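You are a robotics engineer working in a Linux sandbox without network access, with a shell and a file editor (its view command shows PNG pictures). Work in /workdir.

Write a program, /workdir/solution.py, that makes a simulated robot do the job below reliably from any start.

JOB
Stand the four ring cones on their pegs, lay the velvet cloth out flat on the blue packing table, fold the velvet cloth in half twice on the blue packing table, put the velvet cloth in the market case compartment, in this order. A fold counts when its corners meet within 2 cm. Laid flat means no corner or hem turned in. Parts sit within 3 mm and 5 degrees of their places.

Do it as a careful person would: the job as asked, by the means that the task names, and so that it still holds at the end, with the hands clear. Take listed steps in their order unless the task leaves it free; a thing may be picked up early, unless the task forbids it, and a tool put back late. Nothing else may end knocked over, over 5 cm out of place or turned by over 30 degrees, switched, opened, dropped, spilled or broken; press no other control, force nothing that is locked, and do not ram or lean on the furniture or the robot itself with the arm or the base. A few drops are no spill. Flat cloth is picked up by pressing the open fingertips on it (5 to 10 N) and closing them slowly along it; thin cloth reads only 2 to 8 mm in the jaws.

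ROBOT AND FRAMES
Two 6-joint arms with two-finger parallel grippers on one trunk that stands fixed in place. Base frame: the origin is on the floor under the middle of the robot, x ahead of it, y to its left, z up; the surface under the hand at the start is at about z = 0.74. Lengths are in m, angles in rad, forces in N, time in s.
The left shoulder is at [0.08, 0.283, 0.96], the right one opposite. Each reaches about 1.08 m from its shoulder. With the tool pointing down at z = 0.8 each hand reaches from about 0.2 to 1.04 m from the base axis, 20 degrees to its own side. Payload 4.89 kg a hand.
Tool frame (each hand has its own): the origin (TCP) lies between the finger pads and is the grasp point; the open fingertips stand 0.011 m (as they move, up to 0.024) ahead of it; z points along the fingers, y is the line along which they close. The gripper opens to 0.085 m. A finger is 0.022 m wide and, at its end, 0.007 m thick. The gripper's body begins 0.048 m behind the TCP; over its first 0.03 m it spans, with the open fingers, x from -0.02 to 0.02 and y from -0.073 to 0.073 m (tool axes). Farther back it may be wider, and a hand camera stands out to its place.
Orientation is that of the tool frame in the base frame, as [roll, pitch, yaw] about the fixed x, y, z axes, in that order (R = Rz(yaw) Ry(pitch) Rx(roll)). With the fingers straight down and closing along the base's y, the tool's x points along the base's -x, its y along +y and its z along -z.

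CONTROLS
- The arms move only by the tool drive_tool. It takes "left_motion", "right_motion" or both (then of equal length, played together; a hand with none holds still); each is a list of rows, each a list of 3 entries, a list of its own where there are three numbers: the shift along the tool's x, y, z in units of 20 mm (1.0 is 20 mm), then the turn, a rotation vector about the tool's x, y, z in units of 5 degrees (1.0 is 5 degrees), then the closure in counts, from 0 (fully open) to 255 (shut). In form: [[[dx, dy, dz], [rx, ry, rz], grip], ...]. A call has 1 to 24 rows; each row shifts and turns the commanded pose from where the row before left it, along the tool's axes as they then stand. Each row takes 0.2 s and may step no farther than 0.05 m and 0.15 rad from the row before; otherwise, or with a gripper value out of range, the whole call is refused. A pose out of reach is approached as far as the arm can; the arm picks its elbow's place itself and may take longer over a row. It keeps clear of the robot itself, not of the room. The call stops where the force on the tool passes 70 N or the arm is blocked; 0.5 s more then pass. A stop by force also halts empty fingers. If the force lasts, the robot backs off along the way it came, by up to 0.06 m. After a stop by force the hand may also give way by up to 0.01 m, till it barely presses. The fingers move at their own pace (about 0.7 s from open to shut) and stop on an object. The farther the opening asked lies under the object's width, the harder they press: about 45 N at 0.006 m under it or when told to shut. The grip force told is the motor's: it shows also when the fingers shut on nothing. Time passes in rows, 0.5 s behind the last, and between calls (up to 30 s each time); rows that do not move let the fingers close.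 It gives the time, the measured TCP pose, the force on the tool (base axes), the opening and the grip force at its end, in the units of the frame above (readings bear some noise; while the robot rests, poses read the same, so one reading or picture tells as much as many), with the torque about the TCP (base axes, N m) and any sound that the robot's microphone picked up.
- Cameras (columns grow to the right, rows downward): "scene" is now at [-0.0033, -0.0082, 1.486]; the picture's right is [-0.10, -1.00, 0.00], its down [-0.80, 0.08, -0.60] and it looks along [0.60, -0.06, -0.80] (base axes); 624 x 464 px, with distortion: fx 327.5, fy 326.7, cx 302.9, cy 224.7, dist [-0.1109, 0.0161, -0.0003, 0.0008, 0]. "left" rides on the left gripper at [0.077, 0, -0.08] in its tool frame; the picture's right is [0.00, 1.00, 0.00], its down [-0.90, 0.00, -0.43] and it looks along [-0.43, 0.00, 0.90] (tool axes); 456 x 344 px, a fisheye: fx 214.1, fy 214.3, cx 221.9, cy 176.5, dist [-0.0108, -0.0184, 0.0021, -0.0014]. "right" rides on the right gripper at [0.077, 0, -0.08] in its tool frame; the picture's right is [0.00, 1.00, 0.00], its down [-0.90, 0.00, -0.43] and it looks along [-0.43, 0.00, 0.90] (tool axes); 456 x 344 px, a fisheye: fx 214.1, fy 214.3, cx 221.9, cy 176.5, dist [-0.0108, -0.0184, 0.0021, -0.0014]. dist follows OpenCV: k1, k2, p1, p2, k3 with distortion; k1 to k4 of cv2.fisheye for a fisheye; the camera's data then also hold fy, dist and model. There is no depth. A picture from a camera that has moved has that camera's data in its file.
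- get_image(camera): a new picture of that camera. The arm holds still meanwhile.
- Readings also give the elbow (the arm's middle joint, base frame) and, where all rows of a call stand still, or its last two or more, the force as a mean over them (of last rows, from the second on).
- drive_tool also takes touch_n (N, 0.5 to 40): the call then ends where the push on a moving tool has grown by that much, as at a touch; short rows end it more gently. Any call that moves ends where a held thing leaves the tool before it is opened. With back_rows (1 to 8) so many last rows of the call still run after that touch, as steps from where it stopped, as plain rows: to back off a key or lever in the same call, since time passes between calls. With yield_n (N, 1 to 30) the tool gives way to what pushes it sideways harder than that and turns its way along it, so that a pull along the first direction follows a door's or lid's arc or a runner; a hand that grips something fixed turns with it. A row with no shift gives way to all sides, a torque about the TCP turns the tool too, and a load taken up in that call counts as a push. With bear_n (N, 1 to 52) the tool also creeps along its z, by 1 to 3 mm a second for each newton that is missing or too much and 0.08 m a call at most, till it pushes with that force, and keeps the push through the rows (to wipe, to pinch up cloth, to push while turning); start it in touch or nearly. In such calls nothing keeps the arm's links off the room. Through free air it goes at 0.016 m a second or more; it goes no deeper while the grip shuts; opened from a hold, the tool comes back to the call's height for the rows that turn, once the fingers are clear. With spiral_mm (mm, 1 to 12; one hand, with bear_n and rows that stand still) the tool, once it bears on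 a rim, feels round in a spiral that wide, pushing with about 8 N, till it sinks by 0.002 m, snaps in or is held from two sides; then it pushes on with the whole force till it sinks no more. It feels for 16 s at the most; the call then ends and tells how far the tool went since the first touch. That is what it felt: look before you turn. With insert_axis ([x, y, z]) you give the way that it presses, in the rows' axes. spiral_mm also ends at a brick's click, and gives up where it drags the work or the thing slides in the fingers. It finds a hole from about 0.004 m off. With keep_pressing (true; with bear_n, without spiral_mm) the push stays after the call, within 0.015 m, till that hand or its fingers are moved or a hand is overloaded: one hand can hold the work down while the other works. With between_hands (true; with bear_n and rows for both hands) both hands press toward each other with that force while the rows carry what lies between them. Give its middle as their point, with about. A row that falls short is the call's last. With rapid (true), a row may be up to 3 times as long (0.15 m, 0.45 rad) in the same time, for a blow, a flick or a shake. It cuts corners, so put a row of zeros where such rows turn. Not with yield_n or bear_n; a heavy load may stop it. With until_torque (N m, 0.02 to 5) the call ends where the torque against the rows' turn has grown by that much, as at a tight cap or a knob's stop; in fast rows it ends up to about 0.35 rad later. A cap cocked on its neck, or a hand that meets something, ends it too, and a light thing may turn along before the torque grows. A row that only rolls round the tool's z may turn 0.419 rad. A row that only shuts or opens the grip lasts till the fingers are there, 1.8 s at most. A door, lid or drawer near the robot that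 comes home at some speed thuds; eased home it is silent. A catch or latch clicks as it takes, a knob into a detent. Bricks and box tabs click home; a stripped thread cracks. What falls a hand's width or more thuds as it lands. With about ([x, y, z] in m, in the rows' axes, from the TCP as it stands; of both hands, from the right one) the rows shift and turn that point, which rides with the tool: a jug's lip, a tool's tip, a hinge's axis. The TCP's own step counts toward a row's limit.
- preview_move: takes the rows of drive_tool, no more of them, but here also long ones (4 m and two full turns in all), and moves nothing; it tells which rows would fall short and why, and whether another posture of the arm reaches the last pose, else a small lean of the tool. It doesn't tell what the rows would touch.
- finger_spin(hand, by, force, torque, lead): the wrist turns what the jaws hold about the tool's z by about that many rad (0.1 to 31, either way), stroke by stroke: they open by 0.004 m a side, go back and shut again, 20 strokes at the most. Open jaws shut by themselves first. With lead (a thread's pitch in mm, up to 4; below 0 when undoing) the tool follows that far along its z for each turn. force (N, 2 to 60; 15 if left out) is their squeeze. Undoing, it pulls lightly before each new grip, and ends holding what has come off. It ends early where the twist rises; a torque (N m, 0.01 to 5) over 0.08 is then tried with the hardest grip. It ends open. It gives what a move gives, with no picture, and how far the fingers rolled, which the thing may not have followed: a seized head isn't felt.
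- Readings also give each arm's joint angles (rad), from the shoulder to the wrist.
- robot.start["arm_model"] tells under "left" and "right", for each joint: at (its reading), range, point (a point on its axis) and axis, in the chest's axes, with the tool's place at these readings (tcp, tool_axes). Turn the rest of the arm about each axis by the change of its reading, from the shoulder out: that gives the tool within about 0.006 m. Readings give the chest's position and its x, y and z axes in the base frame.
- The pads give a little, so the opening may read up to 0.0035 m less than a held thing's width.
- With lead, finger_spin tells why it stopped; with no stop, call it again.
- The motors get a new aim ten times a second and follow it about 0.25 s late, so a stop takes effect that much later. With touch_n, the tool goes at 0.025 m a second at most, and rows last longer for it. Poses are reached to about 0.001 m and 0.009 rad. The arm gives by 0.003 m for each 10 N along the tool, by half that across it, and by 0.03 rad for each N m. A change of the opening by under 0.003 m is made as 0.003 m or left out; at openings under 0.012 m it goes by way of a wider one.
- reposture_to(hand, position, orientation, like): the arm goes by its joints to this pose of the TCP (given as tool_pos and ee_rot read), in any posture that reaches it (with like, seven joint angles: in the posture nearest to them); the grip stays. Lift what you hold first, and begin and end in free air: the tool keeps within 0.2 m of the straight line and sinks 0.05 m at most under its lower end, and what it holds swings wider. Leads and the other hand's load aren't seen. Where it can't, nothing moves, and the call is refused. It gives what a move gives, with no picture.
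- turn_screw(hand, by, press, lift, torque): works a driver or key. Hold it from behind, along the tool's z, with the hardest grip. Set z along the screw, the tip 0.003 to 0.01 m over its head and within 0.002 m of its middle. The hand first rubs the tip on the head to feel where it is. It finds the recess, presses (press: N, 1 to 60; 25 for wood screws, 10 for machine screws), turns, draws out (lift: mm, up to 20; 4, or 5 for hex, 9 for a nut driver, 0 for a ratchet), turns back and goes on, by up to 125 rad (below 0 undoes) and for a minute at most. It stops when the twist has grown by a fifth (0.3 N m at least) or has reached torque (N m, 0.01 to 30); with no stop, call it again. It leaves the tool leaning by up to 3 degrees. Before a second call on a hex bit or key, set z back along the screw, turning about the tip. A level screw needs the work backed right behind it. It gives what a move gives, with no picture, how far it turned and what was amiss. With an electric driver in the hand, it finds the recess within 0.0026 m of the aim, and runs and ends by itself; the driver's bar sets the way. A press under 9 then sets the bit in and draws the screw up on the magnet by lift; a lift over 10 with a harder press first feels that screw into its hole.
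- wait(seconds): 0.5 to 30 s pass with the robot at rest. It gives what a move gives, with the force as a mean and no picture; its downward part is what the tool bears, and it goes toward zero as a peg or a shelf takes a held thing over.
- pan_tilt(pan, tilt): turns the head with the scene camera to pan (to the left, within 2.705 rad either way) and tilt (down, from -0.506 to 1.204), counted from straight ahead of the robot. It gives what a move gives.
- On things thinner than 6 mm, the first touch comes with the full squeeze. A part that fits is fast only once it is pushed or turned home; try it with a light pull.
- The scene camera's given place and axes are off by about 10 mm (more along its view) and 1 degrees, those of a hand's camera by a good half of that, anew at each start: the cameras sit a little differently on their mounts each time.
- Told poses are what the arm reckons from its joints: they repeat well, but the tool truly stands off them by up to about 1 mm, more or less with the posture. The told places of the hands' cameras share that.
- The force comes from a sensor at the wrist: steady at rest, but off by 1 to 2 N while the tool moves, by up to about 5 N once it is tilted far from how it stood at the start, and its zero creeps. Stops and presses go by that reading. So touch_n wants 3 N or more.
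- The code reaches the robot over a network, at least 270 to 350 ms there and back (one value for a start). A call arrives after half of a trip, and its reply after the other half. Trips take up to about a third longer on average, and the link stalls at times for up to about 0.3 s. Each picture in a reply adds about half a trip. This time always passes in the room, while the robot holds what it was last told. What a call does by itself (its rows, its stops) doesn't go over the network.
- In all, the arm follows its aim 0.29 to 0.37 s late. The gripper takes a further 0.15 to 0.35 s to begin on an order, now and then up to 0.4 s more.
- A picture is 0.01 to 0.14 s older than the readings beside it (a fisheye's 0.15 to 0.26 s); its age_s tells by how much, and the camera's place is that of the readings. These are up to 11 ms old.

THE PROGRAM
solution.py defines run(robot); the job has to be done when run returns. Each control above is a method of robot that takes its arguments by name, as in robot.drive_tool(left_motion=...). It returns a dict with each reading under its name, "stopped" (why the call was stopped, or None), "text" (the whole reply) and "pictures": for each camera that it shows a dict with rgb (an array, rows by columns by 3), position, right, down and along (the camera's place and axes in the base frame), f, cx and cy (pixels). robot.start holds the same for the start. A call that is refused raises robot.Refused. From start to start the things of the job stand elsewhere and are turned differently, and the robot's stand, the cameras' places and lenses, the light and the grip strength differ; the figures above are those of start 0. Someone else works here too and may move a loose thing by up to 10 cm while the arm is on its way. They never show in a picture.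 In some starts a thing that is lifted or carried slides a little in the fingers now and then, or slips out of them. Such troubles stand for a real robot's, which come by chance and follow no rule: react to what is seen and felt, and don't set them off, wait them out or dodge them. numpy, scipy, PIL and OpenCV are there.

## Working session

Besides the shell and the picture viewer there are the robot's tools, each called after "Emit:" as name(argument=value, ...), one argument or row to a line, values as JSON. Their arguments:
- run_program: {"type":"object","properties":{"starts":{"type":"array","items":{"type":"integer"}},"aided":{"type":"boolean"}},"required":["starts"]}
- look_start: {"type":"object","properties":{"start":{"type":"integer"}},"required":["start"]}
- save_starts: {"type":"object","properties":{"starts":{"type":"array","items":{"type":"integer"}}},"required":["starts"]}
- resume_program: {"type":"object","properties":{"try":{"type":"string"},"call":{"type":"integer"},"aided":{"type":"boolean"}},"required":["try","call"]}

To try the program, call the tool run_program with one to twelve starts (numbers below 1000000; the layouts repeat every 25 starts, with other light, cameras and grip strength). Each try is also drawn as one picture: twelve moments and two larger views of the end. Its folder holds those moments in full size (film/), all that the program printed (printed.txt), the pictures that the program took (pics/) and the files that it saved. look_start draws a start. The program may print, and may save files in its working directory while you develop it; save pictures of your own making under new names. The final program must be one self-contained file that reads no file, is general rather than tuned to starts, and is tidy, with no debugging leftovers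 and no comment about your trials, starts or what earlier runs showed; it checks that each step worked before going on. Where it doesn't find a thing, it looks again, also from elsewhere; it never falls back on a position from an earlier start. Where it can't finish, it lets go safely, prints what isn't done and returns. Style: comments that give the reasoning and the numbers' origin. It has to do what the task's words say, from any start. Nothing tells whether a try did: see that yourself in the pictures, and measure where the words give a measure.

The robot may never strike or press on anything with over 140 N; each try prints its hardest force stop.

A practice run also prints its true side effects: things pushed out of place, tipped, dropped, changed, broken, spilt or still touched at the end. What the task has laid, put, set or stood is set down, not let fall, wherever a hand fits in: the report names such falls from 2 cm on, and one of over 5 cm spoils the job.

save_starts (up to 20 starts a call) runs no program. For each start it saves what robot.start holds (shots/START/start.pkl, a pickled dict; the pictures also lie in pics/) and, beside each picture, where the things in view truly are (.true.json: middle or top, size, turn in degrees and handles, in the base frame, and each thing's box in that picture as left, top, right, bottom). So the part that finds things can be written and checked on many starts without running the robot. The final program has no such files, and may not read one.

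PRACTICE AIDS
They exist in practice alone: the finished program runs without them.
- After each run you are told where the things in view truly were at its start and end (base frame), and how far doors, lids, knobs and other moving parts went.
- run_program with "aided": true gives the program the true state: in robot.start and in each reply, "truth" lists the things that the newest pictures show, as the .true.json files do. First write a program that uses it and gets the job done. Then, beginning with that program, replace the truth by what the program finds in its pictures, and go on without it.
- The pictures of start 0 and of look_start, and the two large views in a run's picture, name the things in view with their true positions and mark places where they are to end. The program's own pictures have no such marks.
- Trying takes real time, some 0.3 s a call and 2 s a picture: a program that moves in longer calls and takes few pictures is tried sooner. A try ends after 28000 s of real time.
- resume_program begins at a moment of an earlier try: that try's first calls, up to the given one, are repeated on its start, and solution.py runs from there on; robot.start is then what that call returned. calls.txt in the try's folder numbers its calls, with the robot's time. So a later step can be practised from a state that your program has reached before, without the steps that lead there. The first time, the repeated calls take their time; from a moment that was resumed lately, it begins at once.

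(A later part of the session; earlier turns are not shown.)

```bash
cd /workdir && wc -l src/*.py dev/*.py && cat src/a_core.py
```

```text
   242 src/a_core.py
   490 src/b_see.py
   188 src/c_job.py
   256 src/cc_cones.py
   398 src/d_cloth.py
     7 src/z_run.py
   277 dev/base.py
    24 dev/col.py
    22 dev/e1.py
    22 dev/e10.py
    21 dev/e11.py
    12 dev/e12.py
    11 dev/e13.py
    15 dev/e2.py
    16 dev/e3.py
    23 dev/e4.py
    20 dev/e5.py
    16 dev/e6.py
    14 dev/e7.py
    31 dev/e8.py
    35 dev/e9.py
    88 dev/harness.py
    18 dev/lay.py
    12 dev/m1.py
    21 dev/mock.py
    10 dev/mont.py
    19 dev/o.py
   305 dev/old_d_cloth.py
    15 dev/oshow.py
    21 dev/plan.py
     9 dev/seg.py
    14 dev/show.py
    19 dev/t1.py
     6 dev/t2.py
    36 dev/t3.py
     9 dev/truthlog.py
     2 dev/vs.py
    23 dev/x1.py
     4 dev/x2.py
    13 dev/x3.py
     7 dev/x4.py
    20 dev/x5.py
    57 dev/x6.py
     4 dev/x7.py
    36 dev/xlib.py
  2908 total
"""Ring cones onto their pegs; velvet cloth laid flat, folded twice and put into the case.

The left hand's camera does all the looking. It is first calibrated on the case, whose size is
known, and every place used afterwards is measured in its pictures. Lengths are in m, angles in
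rad, forces in N.
"""
import itertools
from collections import namedtuple

import cv2
import numpy as np
from scipy.ndimage import gaussian_filter1d, map_coordinates
from scipy.optimize import least_squares, minimize
from scipy.spatial.transform import Rotation

# ---------------------------------------------------------------- the robot (from its data sheet)
HANDS = ("left", "right")
ARM_BASE = {"left": np.array([0.06, 0.42, 0.96]), "right": np.array([0.06, -0.42, 0.96])}
SIDE_OFFSET, WRIST_OFFSET, TOOL_LENGTH = 0.134, 0.100, 0.242   # link lengths in arm_model
MAX_STRETCH = 0.806          # upper arm and forearm are 0.817 long; the elbow may not straighten
MAX_ROLL = np.radians(165)   # the last joint ends at 175 degrees
OPEN, SHUT = 0.085, 0.0
TIP_OPEN, TIP_SHUT = 0.011, 0.024      # fingertips ahead of the TCP
FINGER_HALF_WIDTH = 0.011
CAMERA_AT = np.array([0.077, 0.0, -0.08])
CAMERA_PITCH = 0.445         # the hand camera looks this far off the fingers' direction

# ---------------------------------------------------------------- the things (measured sizes)
TOP = 0.74                   # table top
RIM = 0.010                  # white edging round its blue field
CASE_LENGTH, CASE_WIDTH, CASE_HEIGHT, WALL = 0.28, 0.22, 0.032, 0.006
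DIVIDER_X, COMPARTMENT_X = 0.059, -0.039     # from the case's middle, toward the pegs
PEG_X, PEG_PITCH, PEG_HEIGHT = 0.098, 0.052, 0.016
BOARD_LENGTH, BOARD_WIDTH, BOARD_HEIGHT = 0.25, 0.056, 0.006
CONE_RADIUS, CONE_HEIGHT = 0.015, 0.080
CONE_PROFILE = np.array([[0.000, 0.0145], [0.032, 0.0150], [0.034, 0.0120], [0.046, 0.0110],
                         [0.048, 0.0085], [0.080, 0.0045]])   # height, radius
CLOTH_SIDE = 0.295

UP = np.array([0.0, 0.0, 1.0])
Pose = namedtuple("Pose", "p R width", defaults=[None])   # width None: the jaws stay as they are


class Mishap(Exception):
    """A move went wrong in a way that a new look and a new attempt can mend."""


class Unfinished(Exception):
    """The job can't be carried further."""


def unit(v):
    return np.asarray(v, float) / np.linalg.norm(v)


def level(heading):
    return np.array([np.cos(heading), np.sin(heading), 0.0])


def heading_of(v):
    return np.arctan2(v[1], v[0])


def wrap(angle):
    return (angle + np.pi) % (2 * np.pi) - np.pi


def at_height(p, z):
    return np.array([p[0], p[1], z])


def turn(rotation_vector):
    return Rotation.from_rotvec(rotation_vector).as_matrix()


def down(yaw, lean=0.0, toward=None):
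    """Fingers down, closing across the heading `yaw`, with the camera behind them on that heading.
    The fingertips swing out by `lean` toward the heading `toward` (left out: toward `yaw`)."""
    swing = np.cross(level(yaw if toward is None else toward), UP) * lean
    return turn(swing) @ turn(UP * yaw) @ np.diag([-1.0, 1.0, -1.0])


def azimuth(hand, pose):
    """Heading of the arm's plane, which passes beside the wrist by the side offset."""
    wrist = pose.p - TOOL_LENGTH * pose.R[:, 2] - ARM_BASE[hand]
    skew = np.arcsin(min(1.0, SIDE_OFFSET / np.hypot(wrist[0], wrist[1])))
    return heading_of(wrist) + (skew if hand == "left" else -skew)


def reaches(hand, pose):
    """Whether the elbow and the last joint allow this pose."""
    z = pose.R[:, 2]
    normal = np.cross(UP, level(azimuth(hand, pose)))
    link = unit(np.cross(z, normal))
    inward = -normal if hand == "left" else normal
    span = pose.p - TOOL_LENGTH * z - WRIST_OFFSET * link - SIDE_OFFSET * inward - ARM_BASE[hand]
    return np.linalg.norm(span) < MAX_STRETCH and -link @ pose.R[:, 0] > np.cos(MAX_ROLL)


def leaning(hand, p, yaw, width=None):
    """The pose at p that is as upright as the arm's reach allows."""
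    outward = heading_of(p - ARM_BASE[hand])
    for lean in np.arange(0.0, 1.0, 0.02):
        pose = Pose(p, down(yaw, lean, outward), width)
        if reaches(hand, pose):
            return pose
    raise Mishap("a place is out of reach")


def attitude(hand, pose):
    """Tilt (a level rotation vector) and yaw of a pose. The yaw is counted round the arm's own
    plane, so that blending two attitudes never turns the wrist through its end stop."""
    z = pose.R[:, 2]
    axis = np.cross(-UP, z)
    tilt = axis / max(np.linalg.norm(axis), 1e-9) * np.arctan2(np.linalg.norm(axis), -z[2])
    yaw = heading_of(-(turn(-tilt) @ pose.R)[:, 0])
    plane = azimuth(hand, pose)
    return np.array([tilt[0], tilt[1], plane + wrap(yaw - plane)])


def raised(pose, by):
    return pose._replace(p=pose.p + UP * by)


def fingertips_at(spot, R, width):
    """The pose that brings the lowest edge of the shut fingertips to `spot`."""
    edge = -np.clip(5 * R[2, 0], -1, 1) * FINGER_HALF_WIDTH * R[:, 0]
    return Pose(spot - TIP_SHUT * R[:, 2] - edge, R, width)


def tip_length(width):
    """The fingertips swing on an arc: most of their advance comes early in the closing."""
    return TIP_SHUT - (TIP_SHUT - TIP_OPEN) * (width / OPEN) ** 3


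def hand_boxes(width):
    """The hand as boxes (middle, half sizes) in the tool frame, fingers first."""
    tip, boxes = tip_length(width), []
    for side in (1, -1):
        boxes.append(([0, side * (width / 2 + 0.005), tip - 0.02], [FINGER_HALF_WIDTH, 0.005, 0.02]))
    for side in (1, -1):
        boxes.append(([0, side * (width / 2 + 0.014), tip - 0.05], [0.017, 0.014, 0.014]))
    boxes += [([0, 0, -0.075], [0.02, 0.052 + width / 4, 0.027]),      # knuckles
              ([-0.012, 0, -0.15], [0.052, 0.04, 0.06]),               # body with its plug
              ([0, 0, -0.25], [0.055, 0.055, 0.06]),                   # wrist
              (CAMERA_AT + [0.007, 0, -0.014], [0.021, 0.021, 0.021])]
    return np.array(boxes)


BOX_CORNERS = np.array([[x, y, z] for x in (-1, 1) for y in (-1, 1) for z in (-1, 1)])


def clearance(pose, obstacles):
    """Least gap between the hand and balls (x, y, z, radius), or, fingers apart, the table."""
    boxes = hand_boxes(pose.width)
    local = (obstacles[:, :3] - pose.p) @ pose.R
    outside = np.maximum(np.abs(local[None] - boxes[:, None, 0]) - boxes[:, None, 1], 0.0)
    corners = boxes[2:, None, 0] + boxes[2:, None, 1] * BOX_CORNERS
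    lowest = pose.p[2] + (corners @ pose.R[2]).min()
    return min((np.linalg.norm(outside, axis=2) - obstacles[:, 3]).min(), lowest - TOP)


def hand_balls(pose):
    """A hand as an obstacle to the other one."""
    boxes = hand_boxes(pose.width)
    return np.c_[pose.p + boxes[:, 0] @ pose.R.T, boxes[:, 1].max(1)]


class Arms:
    """Turns poses in the base frame into the rows of drive_tool and keeps the last readings."""
    MAX_ROWS, MAX_TURN = 24, 0.14

    def __init__(self, robot):
        self.robot, self.now = robot, robot.start
        self.width = {hand: min(OPEN, self.opening(hand)) for hand in HANDS}

    def pose(self, hand):
        R = Rotation.from_euler("xyz", self.now[hand + "_ee_rot"]).as_matrix()
        return Pose(np.array(self.now[hand + "_tool_pos"]), R)

    def opening(self, hand):
        return self.now[hand + "_opening"]

    def force(self, hand):
        return np.array(self.now[hand + "_ft_force"])

    def move(self, ways, step=0.045, rows=1, **options):
        """Lead each hand through its list of poses; two hands pass theirs at the same time.
        Each leg takes at least `rows` rows. Returns why a call stopped, if it ended by feel."""
        state = {hand: self.pose(hand)._replace(width=self.width[hand]) for hand in ways}
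        plan = {hand: [] for hand in ways}
        for goals in zip(*ways.values()):
            legs = {}
            for hand, goal in zip(ways, goals):
                if goal.width is None:
                    goal = goal._replace(width=state[hand].width)
                legs[hand] = (state[hand], goal, attitude(hand, state[hand]), attitude(hand, goal))
                state[hand] = goal
            count = max(max(np.linalg.norm(b.p - a.p) / step, np.linalg.norm(tb - ta) / self.MAX_TURN)
                        for a, b, ta, tb in legs.values())
            count = max(rows, int(np.ceil(count)))
            for hand, (a, b, ta, tb) in legs.items():
                R = a.R
                for share in np.arange(1, count + 1) / count:
                    t = ta + (tb - ta) * share
                    after = turn([t[0], t[1], 0.0]) @ down(t[2])
                    plan[hand].append((R.T @ (b.p - a.p) / count, Rotation.from_matrix(R.T @ after).as_rotvec(),
                                       a.width + (b.width - a.width) * share))
                    R = after
        return self.play(plan, **options)

    def hold(self, hands, width=None, rows=1, **options):
        """Rows that stand still while the jaws go to `width` at an even pace."""
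        plan = {}
        for hand in hands:
            start = self.width[hand]
            widths = np.linspace(start, start if width is None else width, rows + 1)[1:]
            plan[hand] = [(np.zeros(3), np.zeros(3), w) for w in widths]
        return self.play(plan, **options)

    def play(self, plan, **options):
        by_feel = "touch_n" in options or "spiral_mm" in options
        for first in range(0, len(next(iter(plan.values()))), self.MAX_ROWS):
            motions = {}
            for hand, rows in plan.items():
                rows = rows[first:first + self.MAX_ROWS]
                motions[hand + "_motion"] = [[(shift / 0.02).tolist(), (np.degrees(spin) / 5).tolist(),
                                              float(np.clip(255 * (1 - width / OPEN), 0, 255))]
                                             for shift, spin, width in rows]
                self.width[hand] = rows[-1][2]
            self.now = self.robot.drive_tool(**motions, **options)
            stopped = self.now["stopped"]
            if stopped and by_feel and "left the tool" not in stopped and "its limit" not in stopped:
                return stopped
            if stopped:
                raise Mishap(stopped)
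            if "out of reach" in self.now["text"]:      # a row that falls short ends its call
                raise Mishap("a pose was out of reach")
        return None

    def lift(self, hands, by, **options):
        return self.move({hand: [raised(self.pose(hand), by)] for hand in hands}, **options)
```

```bash
cd /workdir && cat src/b_see.py
```

```text
# ---------------------------------------------------------------- seeing
class View:
    """One picture of the left hand's fisheye, with the camera's place and the colours in it.

    Colours are taken relative to the table's blue in the same picture, which cancels exposure and
    colour cast. `red` and `blue` are then log(R/G) and log(B/G); they read 0 and 0 on the table,
    0.17 and -0.13 on the board, 0.22 and -0.25 on a cone, 0.49 and -0.52 on the case, and
    0.4 to 1 and -0.1 to 0.3 on the velvet."""

    def __init__(self, picture, hand, mount):
        self.picture, self.hand = picture, hand
        self.place(mount)
        rgb = picture["rgb"].astype(np.float32)
        logs = np.log(cv2.GaussianBlur(rgb, (0, 0), 0.8) + 2)
        lit = cv2.GaussianBlur(rgb, (0, 0), 1.5).mean(2) > 30
        blueness = cv2.GaussianBlur(logs[..., 2] - logs[..., 0], (0, 0), 1.5)
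        table = np.median(logs[lit & (blueness > np.percentile(blueness[lit], 92) - 0.15)], axis=0)
        logs -= table
        self.red, self.blue = logs[..., 0] - logs[..., 1], logs[..., 2] - logs[..., 1]
        self.bright = logs[..., 1]
        self.rgb = rgb / np.exp(table)
        self.open = self.unhidden(rgb)

    def place(self, mount):
        """mount: how far the camera sits off its told place (shift, rotation vector; own axes)."""
        told = np.column_stack([self.picture[axis] for axis in ("right", "down", "along")])
        self.eye = np.array(self.picture["position"]) + told @ mount[:3]
        self.axes = told @ turn(mount[3:])

    def unhidden(self, rgb):
        """The pixels inside the lens's circle that the hand itself doesn't cover."""
        count, parts = cv2.connectedComponents((cv2.GaussianBlur(rgb, (0, 0), 1.5).max(2) < 16).astype(np.uint8))
        corners = parts[[0, 0, -1, -1], [0, -1, 0, -1]]
        hidden = np.isin(parts, corners[corners > 0]).astype(np.uint8)
        for middle, half in hand_boxes(self.hand.width)[:5]:
            outline = self.pixels(self.hand.p + (middle + half * BOX_CORNERS) @ self.hand.R.T)
            cv2.fillConvexPoly(hidden, cv2.convexHull(outline.astype(np.int32)), 1)
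        return cv2.dilate(hidden, np.ones((13, 13), np.uint8)) == 0

    def pixels(self, points):
        c, k = self.picture, self.picture["dist"]
        x, y, z = np.moveaxis((points - self.eye) @ self.axes, -1, 0)
        r = np.hypot(x, y) + 1e-12
        t = np.minimum(np.arctan2(r, z), 1.5)       # the lens's polynomial folds back farther out
        scale = t * (1 + t**2 * (k[0] + t**2 * (k[1] + t**2 * (k[2] + t**2 * k[3])))) / r
        return np.stack([c["f"] * x * scale + c["cx"], c["fy"] * y * scale + c["cy"]], -1)

    def ground(self, pixels, z):
        """Where the rays of these pixels meet the level z."""
        c, k = self.picture, self.picture["dist"]
        a, b = (pixels[..., 0] - c["cx"]) / c["f"], (pixels[..., 1] - c["cy"]) / c["fy"]
        t = r = np.hypot(a, b) + 1e-12
        for _ in range(6):
            t = np.minimum(r / (1 + t**2 * (k[0] + t**2 * (k[1] + t**2 * (k[2] + t**2 * k[3])))), 1.5)
        ray = np.stack([a / r * np.sin(t), b / r * np.sin(t), np.cos(t)], -1) @ self.axes.T
        return self.eye + ray * ((z - self.eye[2]) / np.minimum(ray[..., 2], -1e-3))[..., None]

    def read(self, field, pixels):
        return map_coordinates(field.astype(np.float32), [pixels[..., 1], pixels[..., 0]], order=1)

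    def at(self, field, points):
        return self.read(field, self.pixels(points))

    def shows(self, table, margin):
        """The pixels whose rays end on the table, at least `margin` inside its blue field."""
        grid = np.stack(np.meshgrid(*map(np.arange, self.open.shape[::-1])), -1)
        return self.open & table.covers(self.ground(grid, TOP), margin)

    def is_table(self):
        paler = np.clip(self.bright, 0, 0.3) / 3        # the top's sheen washes its blue out
        return self.open & (np.abs(self.red) < 0.1 + paler) & (np.abs(self.blue) < 0.08 + paler / 2)

    def is_wood(self):
        return self.open & (self.red > 0.33) & (self.blue < -0.33)

    def is_velvet(self):
        return self.open & (self.red + self.blue > 0.22) & (self.red > 0.25)

    def snap(self, field, points, outward, reach):
        """For points near an edge: the pixels where `field` falls most steeply on the way outward,
        and that way's direction in the picture."""
        start = self.pixels(points)
        along = self.pixels(points + np.cross(UP, outward) * 1e-3) - start
        normal = along[:, ::-1] * [1, -1] / np.linalg.norm(along, axis=1)[:, None]
        normal *= np.sign(np.sum(normal * (self.pixels(points + outward * 1e-3) - start), axis=1))[:, None]
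        steps = np.arange(-reach - 3, reach + 3.01, 0.25)
        profile = self.read(field, start[:, None] + steps[:, None] * normal[:, None])
        slope = gaussian_filter1d(profile, 3.0, axis=1, order=1)
        offset = steps[12 + np.argmin(slope[:, 12:-12], axis=1)]
        return start + offset[:, None] * normal, normal


class Frame:
    """A level frame on the table: x along `heading`, y to its left."""

    def __init__(self, x, y, heading):
        self.origin, self.heading = np.array([x, y, 0.0]), heading
        self.x = level(heading)
        self.y = np.cross(UP, self.x)

    def point(self, x, y, z=TOP):
        x, y, z = (np.asarray(value, float)[..., None] for value in (x, y, z))
        return self.origin + x * self.x + y * self.y + z * UP

    def local(self, points):
        return (np.asarray(points)[..., :2] - self.origin[:2]) @ np.array([self.x[:2], self.y[:2]]).T

    def values(self):
        return np.array([self.origin[0], self.origin[1], self.heading])


class Chart:
    """A square grid of points on a level plane, for looking at pictures as from straight above."""

    def __init__(self, frame, xs, ys, cell, z):
        self.frame, self.corner, self.cell, self.z = frame, np.array([xs[0], ys[0]]), cell, z
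        self.points = frame.point(*np.meshgrid(np.arange(*xs, cell), np.arange(*ys, cell)), z)

    def place(self, cells):
        xy = self.corner + np.asarray(cells, float) * self.cell
        return self.frame.point(xy[..., 0], xy[..., 1], self.z)

    def largest(self, mask, trim, bridge=1):
        """Outline (in cells) of the largest patch, without what is thinner than `trim` cells."""
        mask = cv2.morphologyEx(mask.astype(np.uint8), cv2.MORPH_OPEN, np.ones((trim, trim)))
        mask = cv2.morphologyEx(mask, cv2.MORPH_CLOSE, np.ones((bridge, bridge)))
        outlines = cv2.findContours(mask, cv2.RETR_EXTERNAL, cv2.CHAIN_APPROX_NONE)[0]
        return max(outlines, key=cv2.contourArea)[:, 0] if outlines else None

    def rectangle(self, outline):
        """The frame (x along the longer side), length and width of the tightest rectangle."""
        a, b, c, _ = self.place(cv2.boxPoints(cv2.minAreaRect(outline)))
        long, short = sorted([b - a, c - b], key=np.linalg.norm, reverse=True)
        return Frame(*(a + c)[:2] / 2, heading_of(long)), np.linalg.norm(long), np.linalg.norm(short)


class Table(Frame):
    """The origin is the blue field's corner nearest the robot. x runs along the front edge, away
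    from the robot; the field lies at x > 0 and -DEPTH < y < 0, with the room's wall behind it."""
    DEPTH, LENGTH = 0.52, 1.3

    def chart(self, cell, z=TOP, margin=0.0, length=LENGTH):
        return Chart(self, (-margin, length + margin), (-self.DEPTH - margin, margin), cell, z)

    def covers(self, points, margin=0.0):
        x, y = np.moveaxis(self.local(points), -1, 0)
        return (x > margin) & (x < self.LENGTH - margin) & (y < -margin) & (y > margin - self.DEPTH)


def find_table(view):
    """A first idea of the table's frame: the corner of the blue field that is nearest the robot."""
    chart = Chart(Frame(0, 0, 0), (0.0, 1.6), (-0.9, 0.9), 0.004, TOP)
    blue = view.is_table() & (view.red < 0.09)      # a white wall in daylight reads 0.15
    outline = chart.largest(view.at(blue, chart.points) > 0.5, 3, 9)
    if outline is None:
        return None
    points = chart.place(outline)

    def straightness(heading):      # the long edges gather many points in one line
        across = points @ level(heading + np.pi / 2)
        return np.sum(np.bincount(((across - across.min()) / 0.008).astype(int)).astype(float) ** 2)

    heading = max(np.radians(np.arange(-20, 110, 0.5)), key=straightness)
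    frame = Frame(0, 0, heading)
    x, y = frame.local(points).T
    if np.ptp(y) < 0.8 * Table.DEPTH:
        return None
    return Table(*frame.point(x[y > y.max() - 0.8 * Table.DEPTH].min(), y.max())[:2], heading)


def fit_edges(views, samples, field, trusted, start, mount=None):
    """Move a frame (and, if given, the camera's mount) till its edges lie on those in the pictures.
    samples(view) gives edge points and outward directions in that frame; trusted(view, inside,
    outside) tells by the colours on both sides which edges are the ones sought.
    Returns the frame's values, the mount, and the number of edge points that agree within a pixel."""
    values = np.array(start, float) if mount is None else np.r_[start, mount]
    prior = np.array([0.008] * 3 + [0.015] * 3)     # about the mounts' stated scatter

    def settle(values):
        if mount is not None:
            for view in views:
                view.place(values[3:])
        return Frame(*values[:3])

    def misses(values):
        frame = settle(values)
        return np.concatenate([np.sum((view.pixels(frame.point(*local.T)) - found) * normal, axis=1)
                               for view, local, found, normal in edges])

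    for reach in (14, 8, 4, 2):
        frame, edges = settle(values), []
        for view in views:
            local, outward = samples(view, frame)
            outward = outward[:, :1] * frame.x + outward[:, 1:] * frame.y
            found, normal = view.snap(field(view), frame.point(*local.T), outward, reach)
            good = trusted(view, found - 3 * normal, found + 3 * normal)
            edges.append((view, local[good], found[good], normal[good]))
        if sum(len(edge[1]) for edge in edges) < 12:
            return values[:3], mount, 0
        values = least_squares(lambda v: np.r_[misses(v), v[3:] / prior[:len(v) - 3] * 0.3], values,
                               loss="cauchy", f_scale=reach / 5, x_scale=0.01).x
    return values[:3], values[3:], int(np.sum(np.abs(misses(values)) < 1.0))


def warmth(view):
    """Red less blue is linear in the pixels, so a blurred edge stays in its place."""
    return view.rgb[..., 0] - view.rgb[..., 2]


def fit_table(views, table):
    """Fit the front edge and the near end, where the blue field meets its white edging."""
    along, across = np.linspace(0.03, 0.9, 60), np.linspace(0.03, Table.DEPTH - 0.03, 40)
    local = np.array([[x, 0.0, TOP] for x in along] + [[0.0, -y, TOP] for y in across])
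    outward = np.array([[0.0, 1.0]] * len(along) + [[-1.0, 0.0]] * len(across))

    def trusted(view, inside, outside):
        return (view.read(view.is_table(), inside) > 0.9) & (view.read(view.bright, outside) > 0.15)

    values, _, agree = fit_edges(views, lambda view, frame: (local, outward), lambda view: -view.rgb[..., 0],
                                 trusted, table.values())
    return Table(*values) if agree >= 40 else None


def find_case(view, table, heading=None):
    """A first idea of the case's frame, x toward the pegs; `heading` is how it was last seen."""
    chart = table.chart(0.002, TOP + CASE_HEIGHT)
    wood = view.is_wood() & view.shows(table, -RIM)        # the floor is wooden too
    outline = chart.largest(view.at(wood, chart.points) > 0.5, 3, 7)
    if outline is None:
        return None
    frame, length, width = chart.rectangle(outline)
    if abs(length - CASE_LENGTH) > 0.03 or abs(width - CASE_WIDTH) > 0.03:
        return None

    def divider(frame):         # its top is a bright line with shade on both sides
        grid = np.meshgrid(DIVIDER_X + np.arange(-0.024, 0.024, 0.001), np.linspace(-0.08, 0.08, 30))
        profile = view.at(view.bright, frame.point(*grid, TOP + CASE_HEIGHT)).mean(0)
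        return np.max(profile[8:-8] - (profile[:-16] + profile[16:]) / 2)

    both = [frame, Frame(*frame.origin[:2], wrap(frame.heading + np.pi))]
    return max(both, key=divider if heading is None else lambda f: np.cos(f.heading - heading))


def fit_case(views, case, mount=None, agreeing=35):
    """Fit the case's outline against the blue table; returns its frame (or None) and the mount."""
    def samples(view, frame):
        half, eye = np.array([CASE_LENGTH, CASE_WIDTH]) / 2, frame.local(view.eye)
        local, outward = [], []
        for out in np.array([[1.0, 0.0], [0.0, 1.0], [-1.0, 0.0], [0.0, -1.0]]):
            # Seen from outside a wall, the outline is that wall's foot; else it is its top.
            z = TOP if eye @ out > half @ np.abs(out) else TOP + CASE_HEIGHT
            for share in np.linspace(-0.92, 0.92, 30):
                local.append([*(out + share * out[::-1]) * half, z])
                outward.append(out)
        return np.array(local), np.array(outward)

    def trusted(view, inside, outside):
        return (view.read(view.is_wood(), inside) > 0.5) & (view.read(view.open & (view.red < 0.15), outside) > 0.5)

    values, mount, agree = fit_edges(views, samples, warmth, trusted, case.values(), mount)
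    return Frame(*values) if agree >= agreeing * len(views) else None, mount


def peg_places(case):
    """The feet of the four pegs, the one nearest the table's front edge first."""
    return case.point(PEG_X, PEG_PITCH * np.array([1.5, 0.5, -0.5, -1.5]), TOP + WALL)


def find_board(view, table):
    chart = table.chart(0.002, TOP + BOARD_HEIGHT, -0.02)
    grey = view.open & (np.hypot(view.red - 0.17, view.blue + 0.13) < 0.09) & (view.bright < 0.1)
    outline = chart.largest(view.at(grey, chart.points) > 0.5, 9)
    if outline is None:
        return None
    frame, length, width = chart.rectangle(outline)
    if abs(length - BOARD_LENGTH) > 0.03 or abs(width - BOARD_WIDTH) > 0.02:
        return None
    return frame if frame.x @ table.x > 0 else Frame(*frame.origin[:2], wrap(frame.heading + np.pi))


Cone = namedtuple("Cone", "foot axis")


def cone_circles(cone):
    side = unit(np.cross(cone.axis, [1.0, 0.0, 0.0] if abs(cone.axis[2]) > 0.9 else UP))
    angles = np.linspace(0, 2 * np.pi, 20, endpoint=False)[:, None]
    ring = np.cos(angles) * side + np.sin(angles) * np.cross(cone.axis, side)
    return cone.foot + CONE_PROFILE[:, :1, None] * cone.axis + CONE_PROFILE[:, 1:, None] * ring


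class ConeFinder:
    """Fits the cones' outline, in any attitude, to the ivory patches of one or more pictures."""
    ZOOM = 3        # outlines are drawn this much finer than the pixels

    def __init__(self, views, table):
        self.views, self.table, self.votes = views, table, []
        for view in views:
            # Ivory is yellower than the board and the table's sheen, and less red than the wood.
            ivory = (np.clip((-0.15 - view.blue) / 0.06, 0, 1) * np.clip((0.41 - view.red) / 0.08, 0, 1)
                     * np.clip((view.red - 0.05) / 0.1, 0, 1))
            gold = (view.blue < -0.4) & (view.red - 0.2 < -0.3 * view.blue)
            # The table's edging and the wall are ivory as well, so only the blue field votes.
            vote = ((2 * ivory - 1) * (view.shows(table, 0.008) & ~gold)).astype(np.float32)
            self.votes.append(cv2.resize(vote, None, fx=self.ZOOM, fy=self.ZOOM, interpolation=cv2.INTER_LINEAR))

    def outline(self, view, vote, cone):
        """The part of the votes round the cone's outline, and that outline as a mask on it."""
        circles = (view.pixels(cone_circles(cone)) + 0.5) * self.ZOOM - 0.5
        low = np.clip(circles.min((0, 1)).astype(int), 0, None)
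        high = np.clip(circles.max((0, 1)).astype(int) + 2, 0, None)
        patch = vote[low[1]:high[1], low[0]:high[0]]
        mask = np.zeros(patch.shape, np.uint8)
        if mask.size:
            for pair in zip(circles, circles[1:]):
                cv2.fillConvexPoly(mask, cv2.convexHull(((np.vstack(pair) - low) * 16).astype(np.int32)), 1, shift=4)
        return patch, mask > 0

    def support(self, cone):
        """Mean vote inside the outlines, and the ivory that they cover (cm2 in a picture)."""
        total = area = covered = 0.0
        for view, vote in zip(self.views, self.votes):
            patch, mask = self.outline(view, vote, cone)
            total, area = total + patch[mask].sum(), area + np.count_nonzero(patch[mask])
            covered += patch[mask].sum() * (100 * (view.eye[2] - TOP) / view.picture["f"] / self.ZOOM) ** 2
        return total / max(area, 1), covered / len(self.views)

    def refine(self, make, start, steps):
        def cost(x):
            cone = make(start + x * steps)
            sunk = max(0.0, TOP - cone_circles(cone)[..., 2].min())
            return 500 * sunk - self.support(cone)[1]

        simplex = np.vstack([np.zeros(len(steps)), np.eye(len(steps))])
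        best = minimize(cost, simplex[0], method="Nelder-Mead",
                        options=dict(initial_simplex=simplex, xatol=0.03, fatol=0.01)).x
        return make(start + best * steps)

    def upright(self, foot):
        return self.refine(lambda v: Cone(at_height(v, foot[2]), UP), foot[:2], np.full(2, 0.004))

    def free(self, cone):
        """Refit in all five freedoms, turning about the middle of the thick part."""
        def make(v):
            axis = unit(cone.axis + v[3] * side + v[4] * np.cross(cone.axis, side))
            return Cone(v[:3] - 0.02 * axis, axis)

        side = unit(cone_circles(cone)[0, 0] - cone.foot)
        return self.refine(make, np.r_[cone.foot + 0.02 * cone.axis, 0, 0], np.array([0.004] * 3 + [0.2] * 2))

    def claim(self, cone):
        for view, vote in zip(self.views, self.votes):
            patch, mask = self.outline(view, vote, cone)
            if mask.size:
                patch[cv2.dilate(mask.astype(np.uint8), np.ones((9, 9))) > 0] = 0

    def stands_on(self, foot):
        """Board and case floor are equally high; the bare table shows as blue round the foot."""
        ring = foot + 0.023 * np.array([level(a) for a in np.linspace(0, 2 * np.pi, 24, endpoint=False)])
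        blue = np.mean([view.at(view.is_table(), ring) for view in self.views])
        return TOP if blue > 0.3 else TOP + BOARD_HEIGHT

    def seated(self, peg):
        cone = self.upright(peg)
        if np.linalg.norm(cone.foot - peg) > 0.0045 or self.support(cone)[0] < 0.55:
            return False
        self.claim(cone)
        return True

    def fit(self, middle, least_tilt, *guesses):
        """The cone whose thick part is near `middle`: upright, unless a tilted one fits clearly better."""
        lying = [Cone(middle - 0.018 * level(a), level(a)) for a in np.radians(np.arange(0, 360, 20))]
        standing = self.upright(at_height(middle, TOP + BOARD_HEIGHT))
        standing = self.upright(at_height(standing.foot, self.stands_on(standing.foot)))
        guesses += (standing, self.free(max(lying, key=lambda guess: self.support(guess)[1])))
        tipped = max(map(self.free, guesses), key=lambda fit: self.support(fit)[1])
        # With its three more freedoms the free fit always does a little better.
        better = self.support(tipped)[1] > (1 + least_tilt / 4) * self.support(standing)[1]
        return tipped if better and tipped.axis[2] < np.cos(least_tilt) else standing

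    def loose(self, most):
        """Up to `most` cones that aren't claimed yet, starting from the thickest ivory patches."""
        cones = []
        for view, vote in zip(self.views, self.votes):
            tried = np.ones(vote.shape, np.uint8)
            for _ in range(most + 4):
                depth = cv2.distanceTransform((vote > 0).astype(np.uint8) * tried, cv2.DIST_L2, 3)
                _, thickness, _, pixel = cv2.minMaxLoc(depth)
                if len(cones) == most or thickness < 3 * self.ZOOM:
                    break
                cv2.circle(tried, pixel, int(1.5 * thickness), 0, -1)
                # A cone that leans by less than 30 degrees rights itself unless something holds it.
                cone = self.fit(view.ground(np.array(pixel) / self.ZOOM, TOP + 0.02), np.radians(30))
                mean, covered = self.support(cone)
                if mean > 0.5 and covered > 3:      # from straight above a cone covers 7 cm2
                    cones.append(cone)
                    self.claim(cone)
        return cones


Corner = namedtuple("Corner", "point inward angle")


class Cloth:
    """The cloth's outline: points about 1 mm apart that run anticlockwise."""

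    def __init__(self, points):
        lengths = np.r_[0, np.cumsum(np.linalg.norm(np.diff(points, axis=0), axis=1))]
        even = np.stack([np.interp(np.arange(0, lengths[-1], 0.001), lengths, axis) for axis in points.T], 1)
        even = gaussian_filter1d(even, 1.5, axis=0, mode="wrap")
        area = np.sum(np.cross(even, np.roll(even, -1, axis=0))[:, 2]) / 2
        self.points, self.area = even if area > 0 else even[::-1], abs(area)
        self.middle = (even.min(0) + even.max(0)) / 2
        along = np.roll(self.points, -4, axis=0) - np.roll(self.points, 4, axis=0)
        self.outward = np.cross(along, UP) / np.linalg.norm(along, axis=1)[:, None]

    def depth(self, point):
        """How far a point lies inside the outline."""
        return cv2.pointPolygonTest(self.points[:, :2].astype(np.float32), (float(point[0]), float(point[1])), True)

    def corners(self):
        """The places where the outline turns outward sharply, judged over 18 mm on either side."""
        ahead, behind = (np.roll(self.points, shift, axis=0) - self.points for shift in (-18, 18))
        angles = np.arctan2(np.cross(ahead, behind)[:, 2], np.sum(ahead * behind, axis=1)) % (2 * np.pi)
        sharpest = np.all([angles <= np.roll(angles, shift) for shift in range(-15, 16)], axis=0)
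        return [Corner(self.points[i], unit(unit(ahead[i]) + unit(behind[i])), angles[i])
                for i in np.nonzero(sharpest & (angles < np.radians(140)))[0]]

    def quadrangle(self):
        """The points where the lines of the four sides cross, anticlockwise."""
        box = cv2.boxPoints(cv2.minAreaRect(self.points[:, :2].astype(np.float32))).astype(float)
        box = box[np.argsort([heading_of(corner - box.mean(0)) for corner in box])]
        lines = []
        for a, b in zip(box, np.roll(box, -1, axis=0)):
            along = unit(b - a)
            share = (self.points[:, :2] - a) @ along / np.linalg.norm(b - a)
            facing = self.outward[:, :2] @ [along[1], -along[0]] > 0.7
            side = self.points[facing & (np.abs(share - 0.5) < 0.42), :2]
            if len(side) < 5:
                side = np.array([a, b])
            dx, dy, x, y = cv2.fitLine(side.astype(np.float32), cv2.DIST_L1, 0, 1e-4, 1e-3).ravel()
            lines.append([dy, -dx, dx * y - dy * x])
        crossings = np.cross(np.roll(lines, 1, axis=0), lines)
        return np.c_[crossings[:, :2] / crossings[:, 2:], np.full(4, self.points[0, 2])]

    def hems(self, direction):
        """The quadrangle's corners, beginning with the right one of the side that faces `direction`."""
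        corners = self.quadrangle()
        return np.roll(corners, -np.argmax((corners + np.roll(corners, -1, axis=0)) @ direction), axis=0)

    def shortfalls(self, length, width):
        """Lay a rectangle over the outline, its length along the outline's longer side. Returns
        points round that rectangle, the way outward at each, and how far the cloth stays behind."""
        def outside(values):
            beyond = np.abs(Frame(*values).local(self.points)) - half
            return np.linalg.norm(np.maximum(beyond, 0), axis=1) + np.minimum(beyond.max(1), 0)

        def misfit(values):     # cloth may be missing inside the rectangle, but can't lie outside it
            distance = outside(values)
            return np.sum(np.where(distance > 0, 2 * distance, 0.004 * np.log1p(np.abs(distance) / 0.004)))

        half = np.array([length, width]) / 2
        a, b, c, _ = self.quadrangle()
        start = np.r_[self.middle[:2], heading_of(max(b - a, c - b, key=np.linalg.norm))]
        simplex = start + np.vstack([np.zeros(3), np.diag([0.01, 0.01, 0.05])])
        frame = Frame(*minimize(misfit, start, method="Nelder-Mead", options=dict(initial_simplex=simplex)).x)
        shares = np.array([[x, y] for x in np.linspace(-1, 1, 7) for y in np.linspace(-1, 1, 7) if max(abs(x), abs(y)) == 1])
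        points = frame.point(*(shares * half).T)
        outward = [unit(np.fix(x) * frame.x + np.fix(y) * frame.y) for x, y in shares]
        return points, np.array(outward), np.array([-self.depth(point) for point in points])

    def agrees_with(self, view, near):
        """Whether the outline round the point `near` is still where a new picture shows it."""
        close = np.linalg.norm(self.points - near, axis=1) < 0.07
        inside, outside = (self.points[close] + self.outward[close] * way for way in (-0.008, 0.012))
        seen = (view.at(view.open, inside) > 0.9) & (view.at(view.open, outside) > 0.9)
        same = (view.at(view.is_velvet(), inside) > 0.5) & (view.at(view.is_velvet(), outside) < 0.5)
        return np.count_nonzero(same & seen) >= 0.5 * np.count_nonzero(seen)


def find_cloth(view, table, z):
    """The cloth, as far as it is over the table, and whether the picture shows all of it."""
    chart = table.chart(0.001, z, RIM)
    outline = chart.largest(view.at(view.is_velvet(), chart.points) > 0.5, 4, 7)
    if outline is None or cv2.contourArea(outline) < 2000:      # mm2; a tight heap covers 10000
        return None, False
    cloth = Cloth(chart.place(outline))
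    around = cloth.points + 0.006 * cloth.outward
    return cloth, bool(np.all(view.at(view.open, around[table.covers(around)]) > 0.5))
```

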